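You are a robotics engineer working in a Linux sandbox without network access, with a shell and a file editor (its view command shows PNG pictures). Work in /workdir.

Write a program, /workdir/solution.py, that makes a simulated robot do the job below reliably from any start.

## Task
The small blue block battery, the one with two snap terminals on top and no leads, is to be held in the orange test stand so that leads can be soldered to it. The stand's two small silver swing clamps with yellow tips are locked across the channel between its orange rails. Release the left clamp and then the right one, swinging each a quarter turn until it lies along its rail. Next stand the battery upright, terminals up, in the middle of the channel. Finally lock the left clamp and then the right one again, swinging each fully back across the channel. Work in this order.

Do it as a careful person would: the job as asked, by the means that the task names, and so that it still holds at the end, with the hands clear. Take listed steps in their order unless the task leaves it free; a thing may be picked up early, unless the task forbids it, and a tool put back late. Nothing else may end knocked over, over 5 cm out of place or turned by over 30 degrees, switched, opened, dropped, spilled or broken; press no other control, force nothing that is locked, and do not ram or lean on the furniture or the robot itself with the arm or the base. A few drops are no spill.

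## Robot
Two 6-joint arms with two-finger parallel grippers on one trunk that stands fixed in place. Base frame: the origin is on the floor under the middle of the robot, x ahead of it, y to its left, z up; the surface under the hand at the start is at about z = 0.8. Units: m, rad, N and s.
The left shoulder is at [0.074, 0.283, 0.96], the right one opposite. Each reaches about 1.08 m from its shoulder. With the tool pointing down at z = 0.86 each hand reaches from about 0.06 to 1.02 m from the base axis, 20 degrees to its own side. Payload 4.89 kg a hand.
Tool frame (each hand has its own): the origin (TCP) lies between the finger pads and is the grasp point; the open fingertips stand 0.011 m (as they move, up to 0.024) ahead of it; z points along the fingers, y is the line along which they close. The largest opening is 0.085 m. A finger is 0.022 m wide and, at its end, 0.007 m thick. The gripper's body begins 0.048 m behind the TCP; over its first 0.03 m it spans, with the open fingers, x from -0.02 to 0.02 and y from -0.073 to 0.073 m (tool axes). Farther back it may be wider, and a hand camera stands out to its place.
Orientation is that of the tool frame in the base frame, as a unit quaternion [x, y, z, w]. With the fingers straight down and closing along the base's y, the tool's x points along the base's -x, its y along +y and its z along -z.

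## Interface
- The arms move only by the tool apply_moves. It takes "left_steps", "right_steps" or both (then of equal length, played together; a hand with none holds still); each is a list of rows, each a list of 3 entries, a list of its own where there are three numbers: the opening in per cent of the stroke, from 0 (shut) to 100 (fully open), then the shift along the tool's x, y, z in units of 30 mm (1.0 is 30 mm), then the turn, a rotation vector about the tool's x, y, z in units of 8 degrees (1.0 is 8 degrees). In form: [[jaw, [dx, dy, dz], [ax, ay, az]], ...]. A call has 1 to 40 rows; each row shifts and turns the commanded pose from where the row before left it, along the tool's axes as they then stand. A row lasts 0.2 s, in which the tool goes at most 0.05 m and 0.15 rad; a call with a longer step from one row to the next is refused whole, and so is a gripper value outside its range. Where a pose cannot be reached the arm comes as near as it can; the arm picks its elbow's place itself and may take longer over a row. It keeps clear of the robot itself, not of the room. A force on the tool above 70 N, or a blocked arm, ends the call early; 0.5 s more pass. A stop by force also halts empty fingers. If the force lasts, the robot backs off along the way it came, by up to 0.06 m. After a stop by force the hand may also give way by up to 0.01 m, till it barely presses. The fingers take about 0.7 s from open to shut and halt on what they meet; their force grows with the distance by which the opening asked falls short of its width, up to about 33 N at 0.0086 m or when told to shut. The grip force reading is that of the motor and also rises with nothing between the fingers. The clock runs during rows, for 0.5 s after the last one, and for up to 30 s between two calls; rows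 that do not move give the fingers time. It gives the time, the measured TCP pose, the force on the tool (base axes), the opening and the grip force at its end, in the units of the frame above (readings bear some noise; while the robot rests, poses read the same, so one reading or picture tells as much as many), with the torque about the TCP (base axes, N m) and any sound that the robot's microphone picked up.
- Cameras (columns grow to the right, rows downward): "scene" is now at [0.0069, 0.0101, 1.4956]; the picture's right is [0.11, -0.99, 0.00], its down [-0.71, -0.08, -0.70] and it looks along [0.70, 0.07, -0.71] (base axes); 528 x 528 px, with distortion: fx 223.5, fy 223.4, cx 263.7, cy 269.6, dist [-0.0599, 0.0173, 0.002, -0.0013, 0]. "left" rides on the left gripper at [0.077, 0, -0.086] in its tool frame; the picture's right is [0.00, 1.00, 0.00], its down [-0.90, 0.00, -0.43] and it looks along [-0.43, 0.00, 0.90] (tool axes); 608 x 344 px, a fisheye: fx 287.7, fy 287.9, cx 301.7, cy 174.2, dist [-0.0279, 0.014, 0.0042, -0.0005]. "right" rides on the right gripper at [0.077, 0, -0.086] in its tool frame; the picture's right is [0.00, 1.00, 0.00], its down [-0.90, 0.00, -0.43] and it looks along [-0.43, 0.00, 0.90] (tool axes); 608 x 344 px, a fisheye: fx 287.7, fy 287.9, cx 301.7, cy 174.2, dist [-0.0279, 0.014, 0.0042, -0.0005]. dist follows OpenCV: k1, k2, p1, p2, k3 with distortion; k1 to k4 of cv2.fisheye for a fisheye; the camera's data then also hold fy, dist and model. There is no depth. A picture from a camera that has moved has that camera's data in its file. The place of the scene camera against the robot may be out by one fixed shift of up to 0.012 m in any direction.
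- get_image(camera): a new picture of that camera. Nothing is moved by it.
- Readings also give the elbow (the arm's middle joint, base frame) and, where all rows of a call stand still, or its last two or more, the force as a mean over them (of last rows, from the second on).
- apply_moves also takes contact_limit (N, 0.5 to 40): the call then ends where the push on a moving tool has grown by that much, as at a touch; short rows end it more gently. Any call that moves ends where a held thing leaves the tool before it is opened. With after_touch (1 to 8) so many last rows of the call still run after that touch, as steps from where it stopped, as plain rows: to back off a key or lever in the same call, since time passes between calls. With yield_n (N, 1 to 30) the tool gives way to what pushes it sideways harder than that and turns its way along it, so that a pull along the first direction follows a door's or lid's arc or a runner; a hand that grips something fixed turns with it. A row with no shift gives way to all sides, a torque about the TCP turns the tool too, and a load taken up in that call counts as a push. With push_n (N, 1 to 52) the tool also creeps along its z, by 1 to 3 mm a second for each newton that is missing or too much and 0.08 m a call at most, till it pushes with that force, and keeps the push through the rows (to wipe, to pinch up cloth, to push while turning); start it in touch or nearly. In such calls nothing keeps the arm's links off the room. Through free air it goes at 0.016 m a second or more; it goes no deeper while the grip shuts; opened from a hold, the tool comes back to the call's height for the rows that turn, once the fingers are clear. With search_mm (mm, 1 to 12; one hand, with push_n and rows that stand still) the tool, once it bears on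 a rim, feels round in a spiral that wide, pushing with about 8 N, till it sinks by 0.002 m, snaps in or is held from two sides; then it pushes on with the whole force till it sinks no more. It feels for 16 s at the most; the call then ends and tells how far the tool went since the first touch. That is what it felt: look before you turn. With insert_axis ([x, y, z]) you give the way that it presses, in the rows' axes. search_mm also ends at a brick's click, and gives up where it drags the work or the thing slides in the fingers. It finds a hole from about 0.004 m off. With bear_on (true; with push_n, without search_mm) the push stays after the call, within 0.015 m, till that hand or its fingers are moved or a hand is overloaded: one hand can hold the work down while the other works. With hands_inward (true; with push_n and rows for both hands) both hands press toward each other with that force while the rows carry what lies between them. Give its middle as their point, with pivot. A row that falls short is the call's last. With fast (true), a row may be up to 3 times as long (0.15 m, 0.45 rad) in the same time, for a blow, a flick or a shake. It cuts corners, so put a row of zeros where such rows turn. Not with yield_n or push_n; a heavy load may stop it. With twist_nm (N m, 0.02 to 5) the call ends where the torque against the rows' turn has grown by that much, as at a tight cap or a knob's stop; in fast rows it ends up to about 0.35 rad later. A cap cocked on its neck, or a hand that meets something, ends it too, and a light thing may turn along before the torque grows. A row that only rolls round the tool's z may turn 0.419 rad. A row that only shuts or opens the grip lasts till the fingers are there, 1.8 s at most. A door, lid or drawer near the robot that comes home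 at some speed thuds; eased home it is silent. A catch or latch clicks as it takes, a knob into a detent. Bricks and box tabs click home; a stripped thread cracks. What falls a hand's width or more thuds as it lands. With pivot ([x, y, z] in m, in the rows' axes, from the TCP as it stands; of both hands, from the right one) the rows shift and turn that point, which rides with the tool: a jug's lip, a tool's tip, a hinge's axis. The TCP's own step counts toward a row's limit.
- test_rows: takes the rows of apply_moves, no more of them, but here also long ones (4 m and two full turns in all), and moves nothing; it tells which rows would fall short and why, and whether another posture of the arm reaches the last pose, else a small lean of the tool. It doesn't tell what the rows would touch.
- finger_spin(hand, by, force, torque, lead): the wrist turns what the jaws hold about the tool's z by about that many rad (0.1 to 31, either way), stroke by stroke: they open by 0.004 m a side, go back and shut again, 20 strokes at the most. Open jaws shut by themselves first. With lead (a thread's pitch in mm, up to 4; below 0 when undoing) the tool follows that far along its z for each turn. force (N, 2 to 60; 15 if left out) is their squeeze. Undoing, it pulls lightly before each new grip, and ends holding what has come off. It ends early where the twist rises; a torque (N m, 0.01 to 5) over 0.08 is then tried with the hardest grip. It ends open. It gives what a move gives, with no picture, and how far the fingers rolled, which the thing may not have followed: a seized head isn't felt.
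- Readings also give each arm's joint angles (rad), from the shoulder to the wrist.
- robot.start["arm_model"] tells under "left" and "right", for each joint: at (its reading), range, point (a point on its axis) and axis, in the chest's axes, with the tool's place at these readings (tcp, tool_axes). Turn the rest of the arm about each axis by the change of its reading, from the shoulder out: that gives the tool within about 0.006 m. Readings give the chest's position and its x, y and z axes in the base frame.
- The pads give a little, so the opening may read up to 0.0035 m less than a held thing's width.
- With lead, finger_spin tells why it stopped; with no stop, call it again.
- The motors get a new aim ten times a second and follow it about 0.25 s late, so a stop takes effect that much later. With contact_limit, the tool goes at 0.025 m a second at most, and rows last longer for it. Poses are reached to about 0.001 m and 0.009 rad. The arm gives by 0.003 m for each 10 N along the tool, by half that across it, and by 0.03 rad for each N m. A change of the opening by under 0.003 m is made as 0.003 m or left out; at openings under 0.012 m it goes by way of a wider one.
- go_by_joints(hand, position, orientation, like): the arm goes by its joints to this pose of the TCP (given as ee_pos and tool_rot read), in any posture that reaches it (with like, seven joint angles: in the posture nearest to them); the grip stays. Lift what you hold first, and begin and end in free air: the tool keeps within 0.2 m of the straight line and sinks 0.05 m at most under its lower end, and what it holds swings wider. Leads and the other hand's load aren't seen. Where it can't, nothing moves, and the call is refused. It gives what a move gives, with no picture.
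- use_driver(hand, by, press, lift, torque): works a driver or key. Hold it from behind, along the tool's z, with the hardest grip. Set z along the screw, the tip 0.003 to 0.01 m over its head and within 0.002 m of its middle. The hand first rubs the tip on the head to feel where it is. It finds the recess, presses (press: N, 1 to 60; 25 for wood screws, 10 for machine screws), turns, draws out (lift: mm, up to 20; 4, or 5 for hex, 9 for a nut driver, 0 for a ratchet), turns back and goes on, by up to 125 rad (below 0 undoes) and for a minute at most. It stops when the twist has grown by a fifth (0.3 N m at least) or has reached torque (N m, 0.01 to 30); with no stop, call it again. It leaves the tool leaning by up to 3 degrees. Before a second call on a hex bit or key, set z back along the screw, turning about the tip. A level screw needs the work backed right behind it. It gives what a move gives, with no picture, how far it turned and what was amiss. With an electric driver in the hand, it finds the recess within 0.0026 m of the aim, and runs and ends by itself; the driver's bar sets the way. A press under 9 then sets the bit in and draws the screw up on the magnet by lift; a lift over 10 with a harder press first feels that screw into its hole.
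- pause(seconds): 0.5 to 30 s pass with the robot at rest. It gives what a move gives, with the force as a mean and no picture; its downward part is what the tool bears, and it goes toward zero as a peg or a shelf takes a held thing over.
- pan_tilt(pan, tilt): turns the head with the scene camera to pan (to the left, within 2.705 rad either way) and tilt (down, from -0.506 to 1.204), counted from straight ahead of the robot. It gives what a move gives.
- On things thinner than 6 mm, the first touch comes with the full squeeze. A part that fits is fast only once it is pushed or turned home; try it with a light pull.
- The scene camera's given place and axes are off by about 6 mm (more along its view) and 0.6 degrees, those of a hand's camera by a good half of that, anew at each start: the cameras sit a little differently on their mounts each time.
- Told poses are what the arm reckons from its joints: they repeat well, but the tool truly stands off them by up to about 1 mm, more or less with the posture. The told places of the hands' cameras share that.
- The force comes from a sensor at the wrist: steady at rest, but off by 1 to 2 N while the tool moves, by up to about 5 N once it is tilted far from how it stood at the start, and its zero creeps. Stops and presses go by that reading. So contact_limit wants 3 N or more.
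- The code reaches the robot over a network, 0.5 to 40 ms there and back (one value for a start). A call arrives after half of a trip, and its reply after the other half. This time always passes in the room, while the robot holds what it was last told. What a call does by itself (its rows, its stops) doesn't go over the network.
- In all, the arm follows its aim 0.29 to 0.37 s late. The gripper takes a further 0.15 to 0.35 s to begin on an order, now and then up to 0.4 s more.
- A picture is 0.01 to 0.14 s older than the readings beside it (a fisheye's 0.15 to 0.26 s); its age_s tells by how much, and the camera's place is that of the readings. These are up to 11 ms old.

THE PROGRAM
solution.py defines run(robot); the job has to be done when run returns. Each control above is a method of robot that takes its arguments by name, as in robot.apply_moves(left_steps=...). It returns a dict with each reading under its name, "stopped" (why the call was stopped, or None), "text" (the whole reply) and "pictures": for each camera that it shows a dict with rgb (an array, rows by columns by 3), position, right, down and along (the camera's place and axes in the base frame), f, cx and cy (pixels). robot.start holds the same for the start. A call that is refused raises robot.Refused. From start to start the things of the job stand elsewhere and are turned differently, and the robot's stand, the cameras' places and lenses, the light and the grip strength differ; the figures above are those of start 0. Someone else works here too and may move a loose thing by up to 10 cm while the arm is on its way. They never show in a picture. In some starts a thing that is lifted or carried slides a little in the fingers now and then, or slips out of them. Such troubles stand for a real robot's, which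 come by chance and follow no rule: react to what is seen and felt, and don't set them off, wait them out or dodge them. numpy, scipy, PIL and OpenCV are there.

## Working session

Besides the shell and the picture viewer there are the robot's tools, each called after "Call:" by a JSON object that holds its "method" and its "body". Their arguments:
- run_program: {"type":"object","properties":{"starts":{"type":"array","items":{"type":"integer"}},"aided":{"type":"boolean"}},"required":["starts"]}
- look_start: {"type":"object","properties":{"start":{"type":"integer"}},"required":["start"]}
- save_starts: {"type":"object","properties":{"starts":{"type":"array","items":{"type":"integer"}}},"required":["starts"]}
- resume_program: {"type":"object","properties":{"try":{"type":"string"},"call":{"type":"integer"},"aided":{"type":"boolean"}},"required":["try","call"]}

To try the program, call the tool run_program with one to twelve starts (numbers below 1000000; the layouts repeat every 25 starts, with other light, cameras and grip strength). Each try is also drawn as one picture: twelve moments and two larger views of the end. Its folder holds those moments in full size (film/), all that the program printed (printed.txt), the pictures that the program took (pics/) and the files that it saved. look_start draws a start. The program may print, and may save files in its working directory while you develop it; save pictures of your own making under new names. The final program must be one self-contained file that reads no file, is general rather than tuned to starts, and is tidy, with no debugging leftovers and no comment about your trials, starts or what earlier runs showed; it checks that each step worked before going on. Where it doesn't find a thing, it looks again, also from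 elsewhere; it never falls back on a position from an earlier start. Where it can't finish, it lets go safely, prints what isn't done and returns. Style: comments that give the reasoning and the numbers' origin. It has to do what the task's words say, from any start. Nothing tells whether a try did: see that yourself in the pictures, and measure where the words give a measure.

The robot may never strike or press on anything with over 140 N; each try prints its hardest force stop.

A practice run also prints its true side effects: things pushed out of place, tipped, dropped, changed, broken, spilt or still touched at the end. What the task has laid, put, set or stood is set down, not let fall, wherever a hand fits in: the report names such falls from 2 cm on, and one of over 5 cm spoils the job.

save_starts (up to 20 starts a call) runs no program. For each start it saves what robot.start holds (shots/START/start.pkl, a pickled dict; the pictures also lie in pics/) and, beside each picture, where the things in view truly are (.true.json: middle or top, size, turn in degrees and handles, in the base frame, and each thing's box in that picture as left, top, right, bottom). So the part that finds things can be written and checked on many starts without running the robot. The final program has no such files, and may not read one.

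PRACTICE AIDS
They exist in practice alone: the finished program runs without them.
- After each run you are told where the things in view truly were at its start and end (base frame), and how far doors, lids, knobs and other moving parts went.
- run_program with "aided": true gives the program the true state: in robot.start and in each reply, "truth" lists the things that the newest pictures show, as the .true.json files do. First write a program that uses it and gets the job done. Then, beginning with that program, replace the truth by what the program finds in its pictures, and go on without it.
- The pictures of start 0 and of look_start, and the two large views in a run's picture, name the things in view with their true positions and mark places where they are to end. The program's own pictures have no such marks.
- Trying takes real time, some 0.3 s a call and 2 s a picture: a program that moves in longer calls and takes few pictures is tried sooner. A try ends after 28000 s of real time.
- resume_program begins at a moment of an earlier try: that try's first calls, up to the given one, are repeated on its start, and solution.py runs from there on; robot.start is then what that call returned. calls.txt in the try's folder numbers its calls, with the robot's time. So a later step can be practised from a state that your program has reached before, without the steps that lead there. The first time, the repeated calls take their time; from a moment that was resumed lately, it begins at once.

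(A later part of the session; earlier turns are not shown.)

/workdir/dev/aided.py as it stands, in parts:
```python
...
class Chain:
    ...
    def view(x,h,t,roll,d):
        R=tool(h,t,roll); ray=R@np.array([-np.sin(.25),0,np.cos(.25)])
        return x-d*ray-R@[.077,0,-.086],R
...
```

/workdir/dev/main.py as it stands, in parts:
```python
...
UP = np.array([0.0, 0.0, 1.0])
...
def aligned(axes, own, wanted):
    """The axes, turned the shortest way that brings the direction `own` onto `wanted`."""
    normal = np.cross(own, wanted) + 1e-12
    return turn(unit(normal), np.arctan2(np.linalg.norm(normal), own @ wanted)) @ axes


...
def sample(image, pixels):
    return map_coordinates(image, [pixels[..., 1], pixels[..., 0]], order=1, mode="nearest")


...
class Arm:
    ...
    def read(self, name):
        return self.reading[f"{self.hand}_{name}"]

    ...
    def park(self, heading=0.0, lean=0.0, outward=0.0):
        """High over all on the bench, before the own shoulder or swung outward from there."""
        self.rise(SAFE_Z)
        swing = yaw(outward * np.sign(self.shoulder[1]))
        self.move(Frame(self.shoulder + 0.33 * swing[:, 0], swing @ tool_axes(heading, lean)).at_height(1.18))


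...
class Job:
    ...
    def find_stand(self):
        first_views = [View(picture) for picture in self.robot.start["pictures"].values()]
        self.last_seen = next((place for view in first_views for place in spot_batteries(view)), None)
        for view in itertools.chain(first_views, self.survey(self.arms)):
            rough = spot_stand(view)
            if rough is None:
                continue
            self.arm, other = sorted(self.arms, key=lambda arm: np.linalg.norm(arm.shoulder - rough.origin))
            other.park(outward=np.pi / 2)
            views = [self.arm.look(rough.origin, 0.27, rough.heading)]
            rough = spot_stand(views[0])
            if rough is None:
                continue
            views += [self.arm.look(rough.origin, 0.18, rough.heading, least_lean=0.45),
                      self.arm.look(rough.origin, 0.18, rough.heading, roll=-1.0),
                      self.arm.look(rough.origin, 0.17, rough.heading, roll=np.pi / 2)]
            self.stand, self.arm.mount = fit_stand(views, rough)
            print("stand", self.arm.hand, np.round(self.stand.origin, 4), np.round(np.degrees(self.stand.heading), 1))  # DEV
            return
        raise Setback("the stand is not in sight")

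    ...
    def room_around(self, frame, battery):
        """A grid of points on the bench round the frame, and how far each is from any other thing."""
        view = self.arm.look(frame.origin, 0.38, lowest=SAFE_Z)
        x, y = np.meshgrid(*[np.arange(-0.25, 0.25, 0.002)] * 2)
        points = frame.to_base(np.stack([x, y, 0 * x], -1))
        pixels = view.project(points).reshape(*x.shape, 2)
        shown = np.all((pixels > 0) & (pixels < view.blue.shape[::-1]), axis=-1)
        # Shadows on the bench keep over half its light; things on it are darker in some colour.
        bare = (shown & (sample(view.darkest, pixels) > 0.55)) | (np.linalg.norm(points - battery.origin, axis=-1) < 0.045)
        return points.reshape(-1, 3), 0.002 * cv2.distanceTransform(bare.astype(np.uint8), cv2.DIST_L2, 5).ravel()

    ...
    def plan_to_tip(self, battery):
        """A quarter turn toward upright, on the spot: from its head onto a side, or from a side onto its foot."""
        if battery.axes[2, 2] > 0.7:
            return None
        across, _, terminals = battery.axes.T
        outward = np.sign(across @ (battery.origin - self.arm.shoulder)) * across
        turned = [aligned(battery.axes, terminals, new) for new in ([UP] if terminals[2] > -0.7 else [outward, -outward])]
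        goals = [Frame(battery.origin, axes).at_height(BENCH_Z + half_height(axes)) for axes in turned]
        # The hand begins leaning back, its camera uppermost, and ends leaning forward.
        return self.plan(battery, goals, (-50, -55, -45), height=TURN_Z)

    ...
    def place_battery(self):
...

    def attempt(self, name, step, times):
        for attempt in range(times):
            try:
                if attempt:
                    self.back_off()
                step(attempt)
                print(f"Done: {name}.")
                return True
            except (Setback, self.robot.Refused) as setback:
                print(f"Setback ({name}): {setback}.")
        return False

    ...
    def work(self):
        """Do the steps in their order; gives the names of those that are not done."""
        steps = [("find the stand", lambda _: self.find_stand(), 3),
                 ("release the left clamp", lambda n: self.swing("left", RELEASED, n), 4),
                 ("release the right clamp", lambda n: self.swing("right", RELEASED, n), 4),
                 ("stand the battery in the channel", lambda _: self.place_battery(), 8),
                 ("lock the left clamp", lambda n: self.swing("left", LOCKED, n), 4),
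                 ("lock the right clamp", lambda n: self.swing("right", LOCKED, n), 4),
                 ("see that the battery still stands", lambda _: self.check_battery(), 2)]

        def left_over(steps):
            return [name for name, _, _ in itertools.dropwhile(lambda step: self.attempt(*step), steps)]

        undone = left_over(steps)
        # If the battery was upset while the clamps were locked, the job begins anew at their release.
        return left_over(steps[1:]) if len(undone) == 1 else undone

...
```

Call:
{"method": "run_program", "body": {"starts": [8,13,20,23], "aided": true}}

```text
start 8: the program ran to its end; ended at 666 s after 510 calls; force stops 0; side effects: none; picture: runs/024_start8/film.png
truly, at the start (base frame, m): right stand clamp middle [0.991, 0.068, 0.848], turned to 90.0 degrees (shut 0.0, open 90.0); block battery middle [0.744, -0.087, 0.824], turned 75.0 degrees; test stand channel top [0.98, 0.09, 0.84], turned -90.0 degrees; servo horn middle [0.801, 0.276, 0.84], turned to -31.0 degrees (shut -60.0, open 60.0); servo middle [0.795, 0.27, 0.819], turned -90.0 degrees; first motor bell middle [0.843, -0.192, 0.815], turned to -0.0 degrees (shut 0.0, open 360.0); tester power key middle [0.797, 0.036, 0.823], slid to -0.0 (shut 0.0, open 0.002); motor lead middle [0.849, -0.168, 0.809]; servo lead middle [0.803, 0.196, 0.801]; motor lead middle [0.854, -0.171, 0.812]; motor lead middle [0.858, -0.18, 0.814]; first brushless motor middle [0.863, -0.19, 0.817], turned -85.0 degrees; second motor bell middle [0.848, -0.256, 0.815], turned to -0.5 degrees (shut 0.0, open 360.0); third motor phase a bullet plug middle [0.8, -0.335, 0.803], turned 82.0 degrees; third motor phase b bullet plug middle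 [0.804, -0.351, 0.805], turned 93.0 degrees; second brushless motor middle [0.867, -0.25, 0.816], turned -71.0 degrees
truly, at the end (base frame, m): left stand clamp middle [0.959, 0.122, 0.848], turned to -0.0 degrees (shut 0.0, open 90.0); right stand clamp middle [1.001, 0.058, 0.848], turned to -0.0 degrees (shut 0.0, open 90.0); block battery middle [0.98, 0.089, 0.864], turned -180.0 degrees; test stand channel top [0.98, 0.09, 0.84], turned -90.0 degrees
truly, parts that move: right stand clamp turns from 0 (shut) to 90 (open) degrees: 90 at the start, -0 to 90 on the way, -0 at the end; servo horn turns from -60 (shut) to 60 (open) degrees: -31 at the start, -31 to -31 on the way, -31 at the end; first motor bell turns from 0 (shut) to 360 (open) degrees: -0 at the start, -0 to -0 on the way, -0 at the end; tester power key slides from 0 (shut) to 2 (open) mm: -0 at the start, -0 to -0 on the way, -0 at the end; second motor bell turns from 0 (shut) to 360 (open) degrees: -0.5 at the start, -0.5 to -0.5 on the way, -0.5 at the end; supply power key slides from 0 (shut) to 2 (open) mm: -0 at the start, -0 to -0 on the way, -0 at the end; tachometer power key slides from 0 (shut) to 2 (open) mm: -0 at the start, -0 to -0 on the way, -0 at the end; throttle knob turns from 0 (shut) to 240 (open) degrees: 0 at the start, 0 to 0 on the way, 0 at the end
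 0.0]
centre [ 0.3 -1.2  0. ] 0.37
ends [np.True_, np.False_] [0.3  0.87]
battery [0.9797 0.0878 0.8633] 0.2 [ 0. -0.  1.]
Done: place.
ends [np.True_, np.False_] [0.31 0.93]
battery [0.9798 0.0878 0.8635] 0.2 [ 0. -0.  1.]
plan 30 1 1 [ 0.775 -0.075  0.89 ]
unmoved [-0.8  0.5]
unmoved [-0.9  0.7]
width 0.0178
=== dropped near [ 0.775 -0.075  0.8  ]
ends [np.False_, np.True_] [0.66 0.4 ]
battery [ 0.7296 -0.0613  0.8095] 37.1 [-0.6  0.8  0. ]
room 0.09752559
spot [ 0.733 -0.069  0.8  ] 0.10026978 0.8317449819859344
plan -50 0 -1 [ 0.733 -0.069  0.823]
plan -50 0 -1 [ 0.733 -0.069  0.823]
plan 0 0 1 [ 0.733 -0.069  0.809]
unmoved [-1.6  0.6]
unmoved [-1.3  0.4]
width 0.0263
touch True [0.1 0.4 1. ] [0.1, 0.5, 1.2]
ends [np.True_, np.True_] [0.43 0.9 ]
battery [ 0.7323 -0.0713  0.8101] -36.5 [-0.59 -0.8  -0.  ]
room 0.10308218
plan -50 0 1 [ 0.732 -0.071  0.823]
unmoved [-0.3  0.9]
unmoved [-0.5  0.6]
width 0.0263
touch True [0.4 1.  0.2] [1.4, 1.6, 0.1]
ends [np.True_, np.False_] [0.25 0.9 ]
battery [ 0.7317 -0.0725  0.8237] -36.0 [ 0. -0.  1.]
plan 24 1 1 [0.98  0.089 0.863]
unmoved [-1.6  0.5]
unmoved [-1.3  0.7]
width 0.0178
touch True [ 0.1 -0.3  1.2] [-0.1, 0.2, 0.5]
centre [ 0.5 -2.   0. ] 0.43
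ends [np.True_, np.False_] [0.36 0.88]
battery [0.9792 0.0871 0.8638] -0.3 [ 0. -0.  1.]
Done: place.
ends [np.True_, np.False_] [0.39 0.84]
battery [0.9794 0.087  0.8636] -0.1 [ 0. -0.  1.]
plan 30 1 1 [0.961 0.081 0.89 ]
unmoved [-1.1  0.4]
unmoved [-0.7  0.6]
width 0.0178
=== dropped stand [0.961 0.081 0.847]
ends [np.False_, np.True_] [0.68 0.59]
battery [1.0338 0.1749 0.8137] 134.4 [ 0.95  0.32 -0.  ]
room 0.042344194
spot [ 0.734 -0.071  0.8  ] 0.10026978 0.833657666714404
plan -50 1 1 [ 0.734 -0.071  0.823]
plan -50 1 1 [ 0.734 -0.071  0.823]
plan -40 1 -1 [ 0.734 -0.071  0.813]
unmoved [-0.4  0.4]
unmoved [-0.4  0.2]
width 0.0178
touch True [1.2 0.5 1. ] [1.9, 1.1, 0.5]
ends [np.True_, np.True_] [0.32 0.9 ]
battery [ 0.7348 -0.0722  0.8141] 134.0 [0.6 0.8 0. ]
room 0.102263585
plan -50 1 1 [ 0.735 -0.072  0.823]
unmoved [-0.9  1. ]
unmoved [-1.3  0.8]
width 0.0178
touch True [-0.9 -0.1 -1.5] [-1.1, 1.3, 1.6]
ends [np.True_, np.False_] [0.31 0.66]
battery [ 0.7351 -0.0729  0.8235] 54.2 [ 0. -0.  1.]
plan 24 1 1 [0.98  0.089 0.863]
unmoved [-1.2  0.6]
unmoved [-1.1  0.5]
width 0.0178
touch True [-0.2 -0.8  1. ] [-0.3, 0.6, 0.3]
centre [ 1.6 -1.   0. ] 0.4
ends [np.True_, np.False_] [0.37 0.89]
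battery [0.9802 0.0881 0.8637] 0.0 [ 0. -0.  1.]
Done: place.

start 13: the program ran to its end; ended at 422 s after 388 calls; force stops 0; side effects: none; picture: runs/024_start13/film.png
truly, at the start (base frame, m): left stand clamp middle [0.769, 0.111, 0.848], turned to 90.0 degrees (shut 0.0, open 90.0); block battery middle [0.521, 0.175, 0.824], turned -26.0 degrees; test stand channel top [0.78, 0.09, 0.84], turned -90.0 degrees; servo horn middle [0.601, 0.276, 0.84], turned to -31.0 degrees (shut -60.0, open 60.0); servo middle [0.595, 0.27, 0.819], turned -90.0 degrees; servo lead middle [0.603, 0.196, 0.801]; servo plug middle [0.59, 0.133, 0.801], turned 180.0 degrees; supply lead middle [0.701, 0.206, 0.805]; supply power key middle [0.798, 0.347, 0.876], slid to -0.0 (shut 0.0, open 0.002); supply lead middle [0.707, 0.193, 0.805]; voltage knob middle [0.793, 0.288, 0.864], turned to 0.0 degrees (shut 0.0, open 240.0); throttle knob middle [0.617, 0.073, 0.829], turned to 0.0 degrees (shut 0.0, open 240.0); first motor bell middle [0.643, -0.191, 0.815], turned to -0.0 degrees (shut 0.0, open 360.0); supply output key middle [0.798, 0.347, 0.845], slid to -0.0 (shut 0.0, open 0.002); first brushless motor middle [0.663, -0.19, 0.817], turned -85.0 degrees; second motor bell middle [0.648, -0.256, 0.815], turned to -0.5 degrees (shut 0.0, open 360.0)
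truly, at the end (base frame, m): left stand clamp middle [0.759, 0.122, 0.848], turned to -0.0 degrees (shut 0.0, open 90.0); right stand clamp middle [0.801, 0.058, 0.848], turned to -0.0 degrees (shut 0.0, open 90.0); block battery middle [0.559, 0.062, 0.809], turned 151.0 degrees; test stand channel top [0.78, 0.09, 0.84], turned -90.0 degrees; servo middle [0.595, 0.27, 0.819], turned -90.0 degrees
truly, parts that move: left stand clamp turns from 0 (shut) to 90 (open) degrees: 90 at the start, -0 to 90 on the way, -0 at the end; servo horn turns from -60 (shut) to 60 (open) degrees: -31 at the start, -31 to -31 on the way, -31 at the end; supply power key slides from 0 (shut) to 2 (open) mm: -0 at the start, -0 to -0 on the way, -0 at the end; voltage knob turns from 0 (shut) to 240 (open) degrees: 0 at the start, 0 to 0 on the way, 0 at the end; throttle knob turns from 0 (shut) to 240 (open) degrees: 0 at the start, 0 to 0 on the way, 0 at the end; first motor bell turns from 0 (shut) to 360 (open) degrees: -0 at the start, -0 to -0 on the way, -0 at the end; supply output key slides from 0 (shut) to 2 (open) mm: -0 at the start, -0 to -0 on the way, -0 at the end; second motor bell turns from 0 (shut) to 360 (open) degrees: -0.5 at the start, -0.5 to -0.5 on the way, -0.5 at the end
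n -50 0 -1 [0.479 0.03  0.823]
plan -50 0 -1 [0.479 0.03  0.823]
plan -50 0 -1 [0.479 0.03  0.823]
plan -50 0 -1 [0.479 0.03  0.823]
plan 0 0 1 [0.479 0.03  0.809]
unmoved [-0.9  0.9]
unmoved [-1.   0.9]
width 0.0264
Setback (place): stopped in row 7 (left hand): the held thing left the tool; the commanded pose is now the measured one.
ends [np.True_, np.True_] [0.4  0.86]
battery [0.5612 0.0456 0.81  ] 17.5 [ 0.3  -0.95 -0.  ]
room 0.043550394
spot [0.487 0.04  0.8  ] 0.10026979 0.5709292513789804
plan -50 0 1 [0.487 0.04  0.823]
plan -50 0 1 [0.487 0.04  0.823]
plan -50 0 1 [0.487 0.04  0.823]
plan -50 0 1 [0.487 0.04  0.823]
plan -50 0 1 [0.487 0.04  0.823]
plan -50 0 1 [0.487 0.04  0.823]
plan -50 0 1 [0.487 0.04  0.823]
plan -50 0 1 [0.487 0.04  0.823]
plan -50 0 1 [0.487 0.04  0.823]
plan -50 0 1 [0.487 0.04  0.823]
plan -50 0 1 [0.487 0.04  0.823]
plan -50 0 1 [0.487 0.04  0.823]
plan 0 0 1 [0.487 0.04  0.809]
unmoved [-1.4  1. ]
Setback (place): the fingers can't get round the battery.
ends [np.True_, np.True_] [0.44 0.89]
battery [0.5613 0.0459 0.8098] 16.9 [ 0.29 -0.96 -0.  ]
room 0.043937996
spot [0.486 0.039 0.8  ] 0.10026979 0.5717316271182352
plan -50 0 1 [0.486 0.039 0.823]
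plan -50 0 1 [0.486 0.039 0.823]
plan -50 0 1 [0.486 0.039 0.823]
plan -50 0 1 [0.486 0.039 0.823]
plan -50 0 1 [0.486 0.039 0.823]
plan -50 0 1 [0.486 0.039 0.823]
plan -50 0 1 [0.486 0.039 0.823]
plan -50 0 1 [0.486 0.039 0.823]
plan -50 0 1 [0.486 0.039 0.823]
plan -50 0 1 [0.486 0.039 0.823]
plan -50 0 1 [0.486 0.039 0.823]
plan -50 0 1 [0.486 0.039 0.823]
plan 0 2 1 [0.486 0.039 0.809]
unmoved [-0.9  3.8]
unmoved [-0.9  6.3]
width 0.0484
Setback (place): stopped in row 7 (left hand): the held thing left the tool; the commanded pose is now the measured one.
Taking the battery back: the battery has slipped out.
ends [np.True_, np.True_] [0.48 0.85]
battery [0.5605 0.063  0.8097] -29.6 [-0.49 -0.87 -0.  ]
room 0.043981396
spot [0.487 0.042 0.8  ] 0.099969 0.5701327623572087
plan -50 0 1 [0.487 0.042 0.823]
plan -50 0 1 [0.487 0.042 0.823]
plan -50 0 1 [0.487 0.042 0.823]
plan -50 0 1 [0.487 0.042 0.823]
plan -50 0 1 [0.487 0.042 0.823]
plan -50 0 1 [0.487 0.042 0.823]
plan -50 0 1 [0.487 0.042 0.823]
plan -50 0 1 [0.487 0.042 0.823]
plan -50 0 1 [0.487 0.042 0.823]
plan -50 0 1 [0.487 0.042 0.823]
plan -50 0 1 [0.487 0.042 0.823]
plan -50 0 1 [0.487 0.042 0.823]
plan 0 0 1 [0.487 0.042 0.809]
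unmoved [-0.8  0.5]
Setback (place): the fingers can't get round the battery.

start 20: the program ran to its end; ended at 868 s after 799 calls; force stops 0; side effects: none; picture: runs/024_start20/film.png
truly, at the start (base frame, m): block battery middle [0.589, 0.189, 0.824], turned -26.0 degrees; test stand channel top [0.98, 0.09, 0.84], turned -90.0 degrees; servo horn middle [0.801, 0.276, 0.84], turned to -31.0 degrees (shut -60.0, open 60.0); servo middle [0.795, 0.27, 0.819], turned -90.0 degrees; servo lead middle [0.803, 0.196, 0.801]; first motor bell middle [0.843, -0.192, 0.815], turned to -0.0 degrees (shut 0.0, open 360.0); motor lead middle [0.849, -0.168, 0.809]; motor lead middle [0.854, -0.171, 0.812]; second motor bell middle [0.848, -0.256, 0.815], turned to -0.5 degrees (shut 0.0, open 360.0); first brushless motor middle [0.863, -0.19, 0.817], turned -85.0 degrees; third motor phase a bullet plug middle [0.8, -0.335, 0.803], turned 82.0 degrees; second brushless motor middle [0.867, -0.25, 0.816], turned -71.0 degrees; third motor bell middle [0.841, -0.314, 0.815], turned to -0.0 degrees (shut 0.0, open 360.0); third motor phase b bullet plug middle [0.804, -0.351, 0.805], turned 93.0 degrees; tester power key middle [0.797, 0.036, 0.823], slid to -0.0 (shut 0.0, open 0.002); servo plug middle [0.79, 0.133, 0.801], turned 180.0 degrees
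truly, at the end (base frame, m): block battery middle [0.981, 0.268, 0.813], turned 170.0 degrees
truly, parts that move: servo horn turns from -60 (shut) to 60 (open) degrees: -31 at the start, -31 to -31 on the way, -31 at the end; first motor bell turns from 0 (shut) to 360 (open) degrees: -0 at the start, -0 to -0 on the way, -0 at the end; second motor bell turns from 0 (shut) to 360 (open) degrees: -0.5 at the start, -0.5 to -0.5 on the way, -0.5 at the end; third motor bell turns from 0 (shut) to 360 (open) degrees: -0 at the start, -0 to -0 on the way, -0 at the end; tester power key slides from 0 (shut) to 2 (open) mm: -0 at the start, -0 to -0 on the way, -0 at the end; supply power key slides from 0 (shut) to 2 (open) mm: -0 at the start, -0 to -0 on the way, -0 at the end; voltage knob turns from 0 (shut) to 240 (open) degrees: 0 at the start, 0 to 0 on the way, 0 at the end; throttle knob turns from 0 (shut) to 240 (open) degrees: 0 at the start, 0 to 0 on the way, 0 at the end
25 0.167 0.8  ] 0.099969 0.6190244906319137
plan -50 0 1 [0.625 0.167 0.823]
plan -50 0 1 [0.625 0.167 0.823]
plan -50 0 1 [0.625 0.167 0.823]
plan -50 0 1 [0.625 0.167 0.823]
plan -50 0 1 [0.625 0.167 0.823]
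plan -50 0 1 [0.625 0.167 0.823]
plan -50 0 1 [0.625 0.167 0.823]
plan -50 0 1 [0.625 0.167 0.823]
plan -50 0 1 [0.625 0.167 0.823]
plan -50 0 1 [0.625 0.167 0.823]
plan -50 0 1 [0.625 0.167 0.823]
plan -55 0 1 [0.625 0.167 0.823]
plan 0 0 1 [0.625 0.167 0.809]
unmoved [-1.   0.1]
unmoved [-0.9  0.2]
width 0.0264
touch True [0.1 0.1 4.2] [0.1, 0.3, 0.7]
ends [np.True_, np.True_] [0.44 0.89]
battery [0.6246 0.1662 0.8108] 66.6 [ 0.92 -0.4  -0.  ]
room 0.136
plan -50 0 1 [0.625 0.166 0.823]
unmoved [-0.4  1.2]
unmoved [-0.5  0.9]
width 0.0264
touch True [-0.2  0.2  0.2] [-0.7, -0.8, 1.3]
ends [np.True_, np.False_] [0.31 0.68]
battery [0.627  0.1649 0.8242] 67.4 [ 0. -0.  1.]
plan 24 1 1 [0.979 0.089 0.862]
unmoved [-1.6  0.8]
unmoved [-1.6  1. ]
width 0.0176
touch True [-0.5 -0.7  2.6] [-0.5, 0.0, 2.4]
centre [ 0.5 -1.4  0. ] 0.4
ends [np.True_, np.False_] [0.38 0.72]
battery [0.9794 0.0883 0.8632] 0.0 [ 0. -0.  1.]
Done: place.
ends [np.True_, np.False_] [0.39 0.75]
battery [0.9796 0.0882 0.8631] 0.1 [ 0. -0.  1.]
plan 30 1 1 [0.966 0.101 0.89 ]
unmoved [-1.4  0.4]
unmoved [-1.   0.8]
width 0.0176
=== dropped stand [0.966 0.101 0.83 ]
Looking for the battery: the battery is not there.
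Looking for the battery: the blue outlines don't fit the battery.
Looking for the battery: the blue outlines don't fit the battery.
Looking for the battery: the blue outlines don't fit the battery.
Setback (place): the battery is not in sight.
Looking for the battery: the blue outlines don't fit the battery.
Looking for the battery: the blue outlines don't fit the battery.
Setback (place): the battery is not in sight.
Looking for the battery: the blue outlines don't fit the battery.
Looking for the battery: the blue outlines don't fit the battery.
Setback (place): the battery is not in sight.
Looking for the battery: the blue outlines don't fit the battery.
Looking for the battery: the blue outlines don't fit the battery.
Looking for the battery: the blue outlines don't fit the battery.
Looking for the battery: the blue outlines don't fit the battery.
Setback (place): the battery is not in sight.
Looking for the battery: the blue outlines don't fit the battery.
Looking for the battery: the blue outlines don't fit the battery.
Setback (place): the battery is not in sight.

start 23: the program ran to its end; ended at 677 s after 534 calls; force stops 0; side effects: none; picture: runs/024_start23/film.png
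truly, at the start (base frame, m): left stand clamp middle [0.719, -0.238, 0.848], turned to 90.0 degrees (shut 0.0, open 90.0); right stand clamp middle [0.741, -0.282, 0.848], turned to 90.0 degrees (shut 0.0, open 90.0); block battery middle [0.391, -0.526, 0.824], turned -83.0 degrees; test stand channel top [0.73, -0.26, 0.84], turned -90.0 degrees; servo horn middle [0.551, -0.074, 0.84], turned to -31.0 degrees (shut -60.0, open 60.0); servo middle [0.545, -0.08, 0.819], turned -90.0 degrees; first motor bell middle [0.593, -0.541, 0.815], turned to -0.0 degrees (shut 0.0, open 360.0); motor lead middle [0.599, -0.518, 0.809]; motor lead middle [0.604, -0.521, 0.812]; motor lead middle [0.608, -0.53, 0.814]; first brushless motor middle [0.613, -0.54, 0.817], turned -85.0 degrees; first motor phase a bullet plug middle [0.597, -0.462, 0.803], turned -47.0 degrees; tester power key middle [0.547, -0.314, 0.823], slid to -0.0 (shut 0.0, open 0.002); supply power key middle [0.748, -0.003, 0.876], slid to -0.0 (shut 0.0, open 0.002); second motor bell middle [0.598, -0.606, 0.815], turned to -0.5 degrees (shut 0.0, open 360.0); servo lead middle [0.553, -0.154, 0.801]
truly, at the end (base frame, m): left stand clamp middle [0.709, -0.228, 0.848], turned to -0.0 degrees (shut 0.0, open 90.0); right stand clamp middle [0.751, -0.292, 0.848], turned to 0.0 degrees (shut 0.0, open 90.0); block battery middle [0.731, -0.262, 0.864], turned -180.0 degrees; test stand channel top [0.73, -0.26, 0.84], turned -90.0 degrees; tester power key middle [0.547, -0.314, 0.823], slid to -0.0 (shut 0.0, open 0.002); throttle knob middle [0.567, -0.277, 0.829], turned to 0.0 degrees (shut 0.0, open 240.0); servo tester middle [0.56, -0.29, 0.815], turned -90.0 degrees; first motor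 phase a bullet plug middle [0.597, -0.462, 0.803], turned -47.0 degrees; first motor bell middle [0.593, -0.541, 0.815], turned to -0.0 degrees (shut 0.0, open 360.0); motor lead middle [0.599, -0.518, 0.809]; motor lead middle [0.604, -0.521, 0.812]; motor lead middle [0.608, -0.53, 0.814]; first brushless motor middle [0.613, -0.54, 0.817], turned -85.0 degrees
truly, parts that move: left stand clamp turns from 0 (shut) to 90 (open) degrees: 90 at the start, -0 to 90 on the way, -0 at the end; right stand clamp turns from 0 (shut) to 90 (open) degrees: 90 at the start, -0 to 90 on the way, 0 at the end; servo horn turns from -60 (shut) to 60 (open) degrees: -31 at the start, -31 to -31 on the way, -31 at the end; first motor bell turns from 0 (shut) to 360 (open) degrees: -0 at the start, -0 to -0 on the way, -0 at the end; tester power key slides from 0 (shut) to 2 (open) mm: -0 at the start, -0 to -0 on the way, -0 at the end; supply power key slides from 0 (shut) to 2 (open) mm: -0 at the start, -0 to -0 on the way, -0 at the end; second motor bell turns from 0 (shut) to 360 (open) degrees: -0.5 at the start, -0.5 to -0.5 on the way, -0.5 at the end; throttle knob turns from 0 (shut) to 240 (open) degrees: 0 at the start, 0 to 0 on the way, 0 at the end
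1 [ 0.472 -0.626  0.823]
plan -50 0 1 [ 0.472 -0.626  0.823]
plan -50 0 1 [ 0.472 -0.626  0.823]
plan -50 0 1 [ 0.472 -0.626  0.823]
plan -55 0 1 [ 0.472 -0.626  0.823]
plan -50 0 1 [ 0.472 -0.626  0.823]
plan 0 0 1 [ 0.472 -0.626  0.809]
unmoved [-0.8  1.4]
unmoved [-1.   1.7]
width 0.0264
touch True [ 2.3 -1.3  3.1] [-0.1, 0.3, 1.2]
ends [np.True_, np.True_] [0.33 0.92]
battery [ 0.4748 -0.6283  0.8087] 64.4 [ 0.9  -0.43 -0.  ]
room 0.094337985
plan -50 0 1 [ 0.475 -0.628  0.823]
unmoved [-0.9  1.4]
unmoved [-0.9  1.2]
width 0.0264
touch True [ 0.1 -0.4  0.9] [0.0, 0.6, 0.1]
ends [np.False_, np.True_] [0.79 0.31]
battery [ 0.4757 -0.6302  0.8223] 65.3 [ 0. -0.  1.]
plan 0 1 1 [ 0.73  -0.261  0.862]
unmoved [-1.1  1.3]
unmoved [-1.4  1.3]
width 0.0175
touch True [-0.6 -0.3  6.3] [0.3, 0.6, 1.6]
centre [ 1. -1.  0.] 0.39
ends [np.True_, np.False_] [0.22 0.82]
battery [ 0.7309 -0.2622  0.8634] 0.7 [ 0. -0.  1.]
Done: place.
ends [np.False_, np.True_] [0.83 0.37]
battery [ 0.7309 -0.262   0.8632] 0.8 [ 0. -0.  1.]
plan 0 1 1 [ 0.586 -0.364  0.89 ]
unmoved [-1.1  0.8]
unmoved [-1.7  0.8]
width 0.0175
=== dropped mid [ 0.586 -0.364  0.836]
ends [np.True_, np.True_] [0.89 0.43]
battery [ 0.6424 -0.4697  0.8125] 134.4 [ 0.71 -0.7  -0.  ]
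room 0.043593794
spot [ 0.471 -0.627  0.8  ] 0.100325584 0.46004414872571897
plan -50 1 1 [ 0.471 -0.627  0.823]
plan -50 1 1 [ 0.471 -0.627  0.823]
plan -50 1 1 [ 0.471 -0.627  0.823]
plan -50 1 1 [ 0.471 -0.627  0.823]
plan -50 1 1 [ 0.471 -0.627  0.823]
plan -50 1 1 [ 0.471 -0.627  0.823]
plan -50 1 1 [ 0.471 -0.627  0.823]
plan -50 1 1 [ 0.471 -0.627  0.823]
plan -50 1 1 [ 0.471 -0.627  0.823]
plan -50 1 1 [ 0.471 -0.627  0.823]
plan -55 1 1 [ 0.471 -0.627  0.823]
plan -50 1 1 [ 0.471 -0.627  0.823]
plan 0 1 1 [ 0.471 -0.627  0.813]
unmoved [-0.6  0.2]
unmoved [-0.8  0.5]
width 0.0175
touch True [-0.1 -0.5 -0.4] [0.0, 0.0, 0.9]
ends [np.True_, np.True_] [0.91 0.31]
battery [ 0.4708 -0.6284  0.8126] 132.8 [ 0.9  -0.44 -0.  ]
room 0.09752559
plan -50 1 1 [ 0.471 -0.628  0.823]
unmoved [-1.6  2.2]
unmoved [-1.4  2.1]
width 0.0175
touch True [-0.2 -0.1  2.4] [0.5, 0.9, -0.1]
ends [np.True_, np.False_] [0.27 0.89]
battery [ 0.4711 -0.6291  0.8225] 152.7 [ 0. -0.  1.]
plan 0 1 1 [ 0.73  -0.261  0.862]
unmoved [-0.8  0.8]
unmoved [-0.8  0.8]
width 0.0175
touch True [-0.6 -0.9  4.6] [0.7, 0.4, 0.9]
centre [ 1.9 -1.5  0. ] 0.37
ends [np.True_, np.False_] [0.32 0.7 ]
battery [ 0.7313 -0.2623  0.8631] -179.2 [ 0. -0.  1.]
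Done: place.
```

```bash
cd /workdir/dev; grep -v "^plan -5" ../runs/024_start13/printed.txt | cut -c1-160 | tail -60; ls ../runs/024_start13/pics | tail -45 | grep png | tr '\n' ' '; cat rp.py
```

```text
unmoved [-1.1  0.2]
unmoved [-1.2  0.2]
width 0.0176
=== dropped stand [0.745 0.079 0.848]
ends [np.False_, np.True_] [0.76 0.42]
battery [0.6893 0.0934 0.8114] 54.6 [-0.82  0.58  0.  ]
room 0.043544196
spot [0.479 0.03  0.8  ] 0.09987598 0.5721980308115014
plan 0 0 1 [0.479 0.03  0.809]
unmoved [-1.1  0.8]
unmoved [-1.   0.7]
width 0.0272
touch True [ 0.2 -0.1  1.8] [0.5, 0.4, 0.2]
ends [np.True_, np.True_] [0.32 0.91]
battery [0.4807 0.0284 0.8093] 47.3 [ 0.73 -0.68 -0.  ]
room 0.102000006
unmoved [-0.5  0.9]
unmoved [-1.   1.4]
width 0.0264
touch True [ 0.2 -0.1  1.6] [0.4, -0.5, -0.4]
ends [np.True_, np.False_] [0.31 0.8 ]
battery [0.4828 0.027  0.8233] 47.1 [ 0. -0.  1.]
plan 0 1 1 [0.781 0.09  0.863]
unmoved [-0.7  0.2]
unmoved [-0.8  0.3]
width 0.0176
Setback (place): stopped in row 6 (left hand): the held thing left the tool; the commanded pose is now the measured one.
ends [np.True_, np.True_] [0.9  0.28]
battery [0.4694 0.04   0.8097] 56.1 [-0.83  0.56  0.  ]
room 0.11400001
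spot [0.479 0.03  0.8  ] 0.09987598 0.5721980308115014
plan 0 0 1 [0.479 0.03  0.809]
unmoved [-0.9  0.9]
unmoved [-1.   0.9]
width 0.0264
Setback (place): stopped in row 7 (left hand): the held thing left the tool; the commanded pose is now the measured one.
ends [np.True_, np.True_] [0.4  0.86]
battery [0.5612 0.0456 0.81  ] 17.5 [ 0.3  -0.95 -0.  ]
room 0.043550394
spot [0.487 0.04  0.8  ] 0.10026979 0.5709292513789804
plan 0 0 1 [0.487 0.04  0.809]
unmoved [-1.4  1. ]
Setback (place): the fingers can't get round the battery.
ends [np.True_, np.True_] [0.44 0.89]
battery [0.5613 0.0459 0.8098] 16.9 [ 0.29 -0.96 -0.  ]
room 0.043937996
spot [0.486 0.039 0.8  ] 0.10026979 0.5717316271182352
plan 0 2 1 [0.486 0.039 0.809]
unmoved [-0.9  3.8]
unmoved [-0.9  6.3]
width 0.0484
Setback (place): stopped in row 7 (left hand): the held thing left the tool; the commanded pose is now the measured one.
Taking the battery back: the battery has slipped out.
ends [np.True_, np.True_] [0.48 0.85]
battery [0.5605 0.063  0.8097] -29.6 [-0.49 -0.87 -0.  ]
room 0.043981396
spot [0.487 0.042 0.8  ] 0.099969 0.5701327623572087
plan 0 0 1 [0.487 0.042 0.809]
unmoved [-0.8  0.5]
Setback (place): the fingers can't get round the battery.
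281_left.png 285_left.png 289_left.png 293_left.png 298_left.png 316_left.png 323_left.png 327_left.png 331_left.png 335_left.png 339_left.png 344_left.png 348_left.png 366_left.png 370_left.png 379_left.png 383_left.png 388_left.png 392_left.png 396_left.png 400_left.png 404_left.png 423_left.png import json,glob,numpy as np
from PIL import Image
def pics(run):
    out={}
    for f in sorted(glob.glob(f'/workdir/runs/{run}*/pics/*.png')):
        try: d=json.load(open(f[:-4]+'.json'))
        except FileNotFoundError: continue
        d['rgb']=np.array(Image.open(f).convert('RGB')); out[f.split('/')[-1][:-4]]=d
    return out
if __name__=='__main__':
    import sys,cv2; from mont import mont
    P=pics(sys.argv[1]); ks=list(P)[int(sys.argv[2]):int(sys.argv[3])]
    ims=[cv2.putText(P[k]['rgb'].copy(),k,(5,20),0,.7,(255,255,0),2) for k in ks]
    mont(ims,3,'/tmp/m.png',float(sys.argv[4]) if len(sys.argv)>4 else 1)
```

```bash
cd /workdir/dev; python rp.py 024_start13 -12 999 0.8; grep -n "left the tool" ../runs/024_start13/calls.txt | cut -c1-200; sed -n '340,352p' ../runs/024_start13/calls.txt | cut -c1-220
```

```text
340 380.0 s apply_moves
341 381.0 s pause
342 381.0 s get_image
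343 381.2 s test_rows
344 382.7 s apply_moves
345 383.7 s pause
346 383.8 s get_image
347 383.8 s test_rows
348 385.5 s apply_moves
349 386.5 s pause
350 386.5 s get_image
351 386.9 s test_rows
352 388.2 s apply_moves
```

View /tmp/m.png

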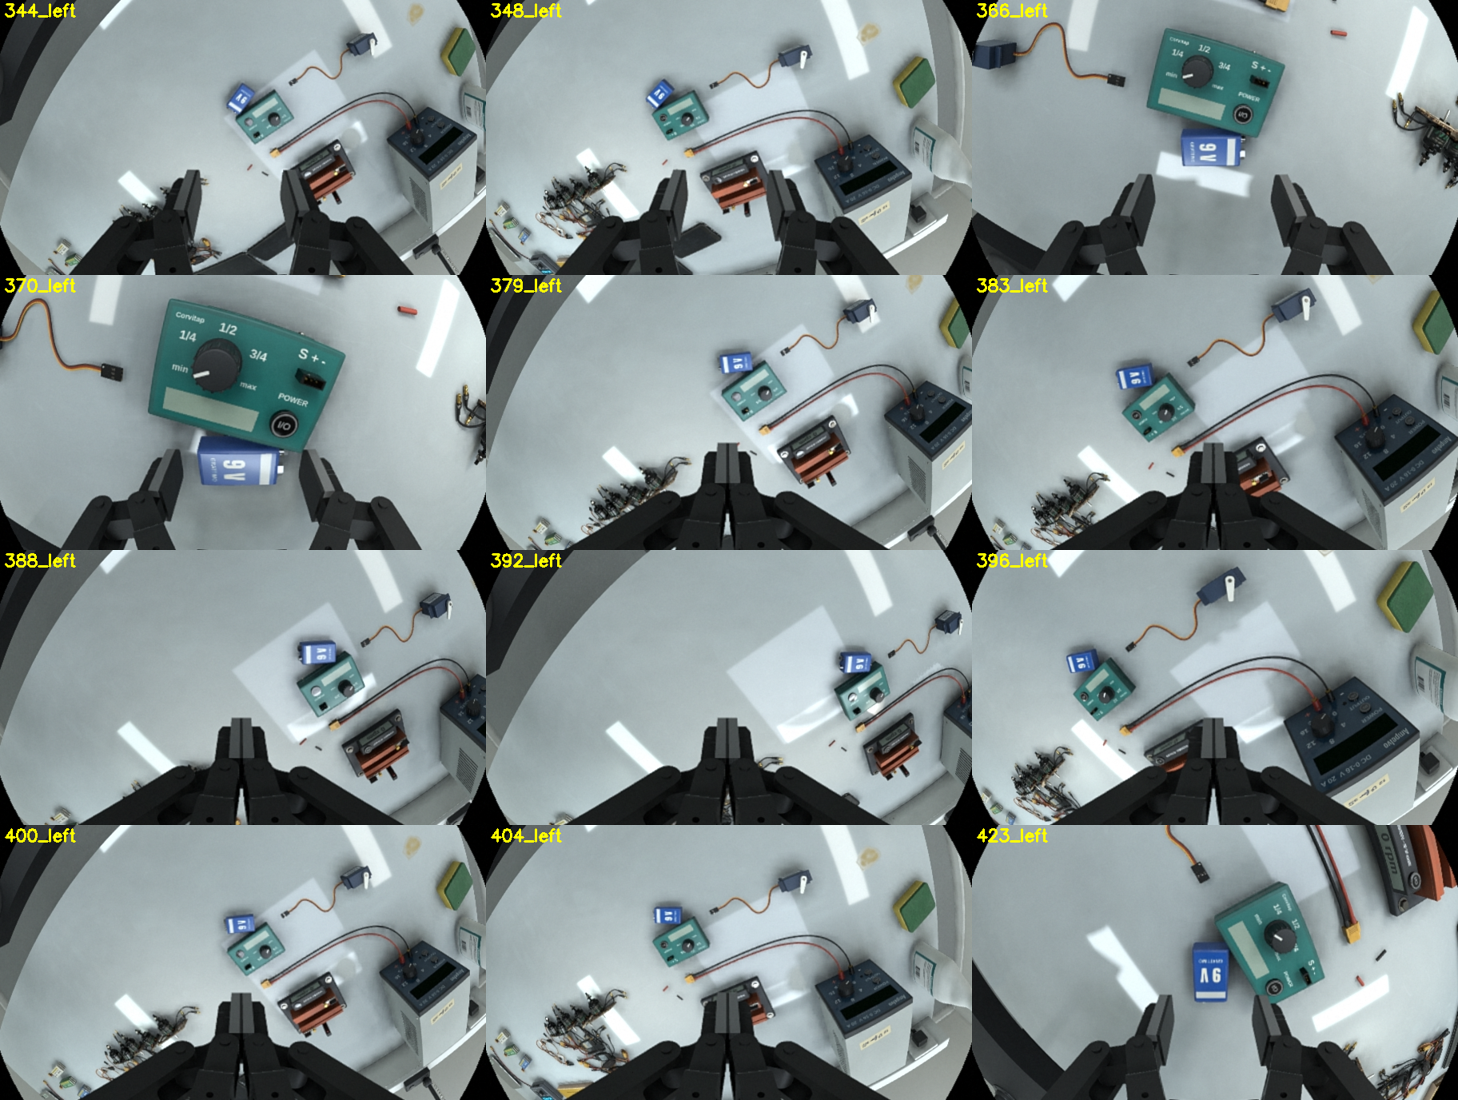

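```bash
cd /workdir/dev; python rp.py 024_start20 -12 999 0.8; grep -c . ../runs/024_start20/printed.txt; grep "Setback\|===\|Done" ../runs/024_start20/printed.txt ../runs/024_start13/printed.txt ../runs/024_start8/printed.txt ../runs/024_start23/printed.txt | cut -c13-150
```

```text
142
start20/printed.txt:Done: stand.
start20/printed.txt:Done: l.
start20/printed.txt:Done: r.
start20/printed.txt:=== dropped mid [0.72  0.151 0.824]
start20/printed.txt:Setback (place): stopped in row 6 (left hand): the held thing left the tool; the commanded pose is now the measured on
start20/printed.txt:Setback (place): the battery has been moved.
start20/printed.txt:Done: place.
start20/printed.txt:=== dropped stand [0.939 0.109 0.829]
start20/printed.txt:Done: place.
start20/printed.txt:=== dropped stand [0.966 0.101 0.83 ]
start20/printed.txt:Setback (place): the battery is not in sight.
start20/printed.txt:Setback (place): the battery is not in sight.
start20/printed.txt:Setback (place): the battery is not in sight.
start20/printed.txt:Setback (place): the battery is not in sight.
start20/printed.txt:Setback (place): the battery is not in sight.
start13/printed.txt:Done: stand.
start13/printed.txt:Done: l.
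start13/printed.txt:Done: r.
start13/printed.txt:=== dropped stand [0.745 0.079 0.848]
start13/printed.txt:Setback (place): stopped in row 6 (left hand): the held thing left the tool; the commanded pose is now the measured on
start13/printed.txt:Setback (place): stopped in row 7 (left hand): the held thing left the tool; the commanded pose is now the measured on
start13/printed.txt:Setback (place): the fingers can't get round the battery.
start13/printed.txt:Setback (place): stopped in row 7 (left hand): the held thing left the tool; the commanded pose is now the measured on
start13/printed.txt:Setback (place): the fingers can't get round the battery.
start8/printed.txt:Done: stand.
start8/printed.txt:Done: l.
start8/printed.txt:Done: r.
start8/printed.txt:=== dropped mid [ 0.838 -0.01   0.853]
start8/printed.txt:Done: place.
start8/printed.txt:=== dropped near [ 0.775 -0.075  0.8  ]
start8/printed.txt:Done: place.
start8/printed.txt:=== dropped stand [0.961 0.081 0.847]
start8/printed.txt:Done: place.
start23/printed.txt:Done: stand.
start23/printed.txt:Done: l.
start23/printed.txt:Done: r.
start23/printed.txt:=== dropped mid [ 0.497 -0.418  0.833]
start23/printed.txt:Done: place.
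start23/printed.txt:=== dropped stand [ 0.721 -0.265  0.835]
start23/printed.txt:Done: place.
start23/printed.txt:=== dropped mid [ 0.586 -0.364  0.836]
start23/printed.txt:Done: place.
```

View /tmp/m.png

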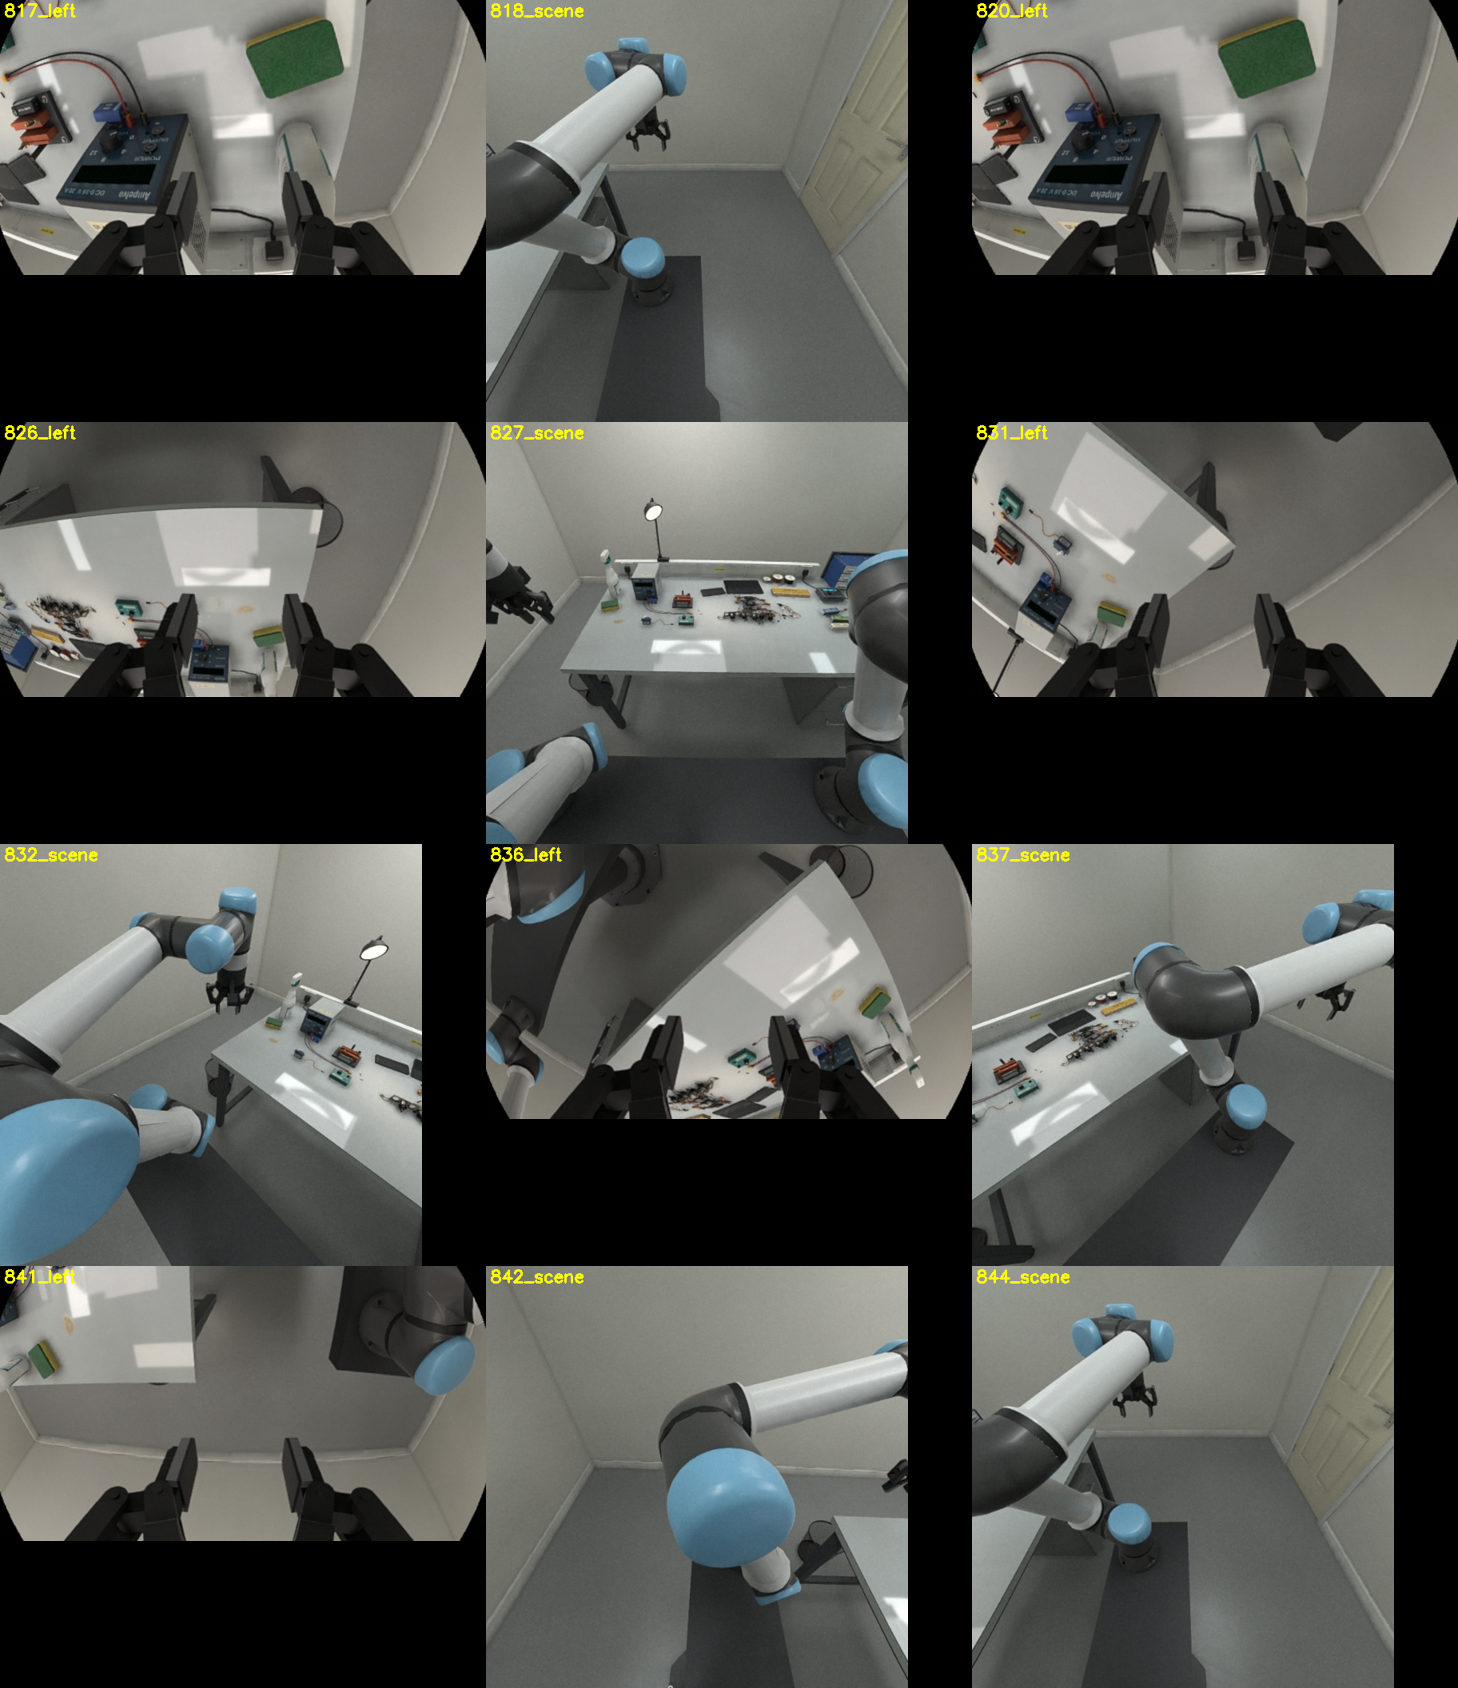

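```bash
cd /workdir/dev; cp main.py main_before_final.py; python - <<'E'
s=open('main.py').read()
def rep(a,b):
    global s
    assert s.count(a)==1,(s.count(a),a)
    s=s.replace(a,b)
rep("""        bare = (shown & (sample(view.darkest, pixels) > 0.55)) | (np.linalg.norm(points - battery.origin, axis=-1) < 0.045)
""","""        bare = shown & (sample(view.darkest, pixels) > 0.55)
        bare |= np.linalg.norm(points - battery.origin, axis=-1) < 0.045        # the battery itself doesn't count
""")
rep("""        turned = [aligned(battery.axes, terminals, new) for new in ([UP] if terminals[2] > -0.7 else [outward, -outward])]
""","""        wanted = [UP] if terminals[2] > -0.7 else [outward, -outward]
        turned = [aligned(battery.axes, terminals, direction) for direction in wanted]
""")
rep("""lambda _: self.place_battery(), 8),""","""lambda _: self.place_battery(), 12),""")
rep("""    def attempt(self, name, step, times):
        for attempt in range(times):
""","""    def attempt(self, name, step, times):
        \"\"\"Try the step up to so many times and tell whether it worked.\"\"\"
        for attempt in range(times):
""")
rep("""            except (Setback, self.robot.Refused) as setback:
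                print(f"Setback ({name}): {setback}.")
""","""            # A picture that shows next to nothing can leave a fit without data: a setback like any other.
            except (Setback, self.robot.Refused, ValueError, cv2.error) as setback:
                print(f"Setback ({name}): {setback}.")
""")
rep("""            other.park(outward=np.pi / 2)
""","""            # Swung to its side, the idle arm leaves the bench before its shoulder free.
            other.park(outward=np.pi / 2)
""")
open('main.py','w').write(s)
E
cat > fin.sh <<'E'
#!/bin/bash
grep -v '# DEV$' /workdir/dev/main.py > /workdir/solution.py
E
chmod +x fin.sh; ./fin.sh; cd ..; grep -c DEV solution.py; awk 'length>120{print FILENAME": "FNR": "length}' solution.py; python -m pyflakes solution.py 2>&1 | head; python -c "import ast;ast.parse(open('solution.py').read())"; wc -l solution.py; grep -n "print(" solution.py
```

```text
0
python3.13: No module named pyflakes
1034 solution.py
768:                    print(f"Looking for the battery: {setback}.")
980:                print(f"Taking the battery back: {setback}.")
993:                print(f"Done: {name}.")
997:                print(f"Setback ({name}): {setback}.")
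1027:            print(f"The hand could not be drawn back: {setback}.")
1034:    print(f"Not done: {'; '.join(undone)}." if undone else "The battery stands in the stand, both clamps locked.")
```

```bash
cd /workdir; python - <<'E'
import ast,collections
t=ast.parse(open('solution.py').read())
loads=collections.Counter(n.id for n in ast.walk(t) if isinstance(n,ast.Name) and isinstance(n.ctx,ast.Load))
attrs=collections.Counter(n.attr for n in ast.walk(t) if isinstance(n,ast.Attribute) and isinstance(n.ctx,ast.Load))
for n in t.body:
    if isinstance(n,ast.Assign):
        for x in ast.walk(n.targets[0]):
            if isinstance(x,ast.Name) and not loads[x.id]: print('unused const',x.id)
    if isinstance(n,(ast.FunctionDef,ast.ClassDef)) and not loads[n.name]: print('unused',n.name)
    if isinstance(n,ast.ClassDef):
        for m in n.body:
            if isinstance(m,ast.FunctionDef) and not attrs[m.name] and not m.name.startswith('__'): print('unused method',m.name)
for f in ast.walk(t):
    if isinstance(f,ast.FunctionDef):
        st={x.id for x in ast.walk(f) if isinstance(x,ast.Name) and isinstance(x.ctx,ast.Store)}|{a.arg for a in f.args.args}
        ld={x.id for x in ast.walk(f) if isinstance(x,ast.Name) and isinstance(x.ctx,ast.Load)}
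        if st-ld-{'_','self'}: print(f.name,st-ld)
st={n.attr for n in ast.walk(t) if isinstance(n,ast.Attribute) and isinstance(n.ctx,ast.Store)}
print([a for a in st if not attrs[a]])
E
```

```text
unused run
[]
```

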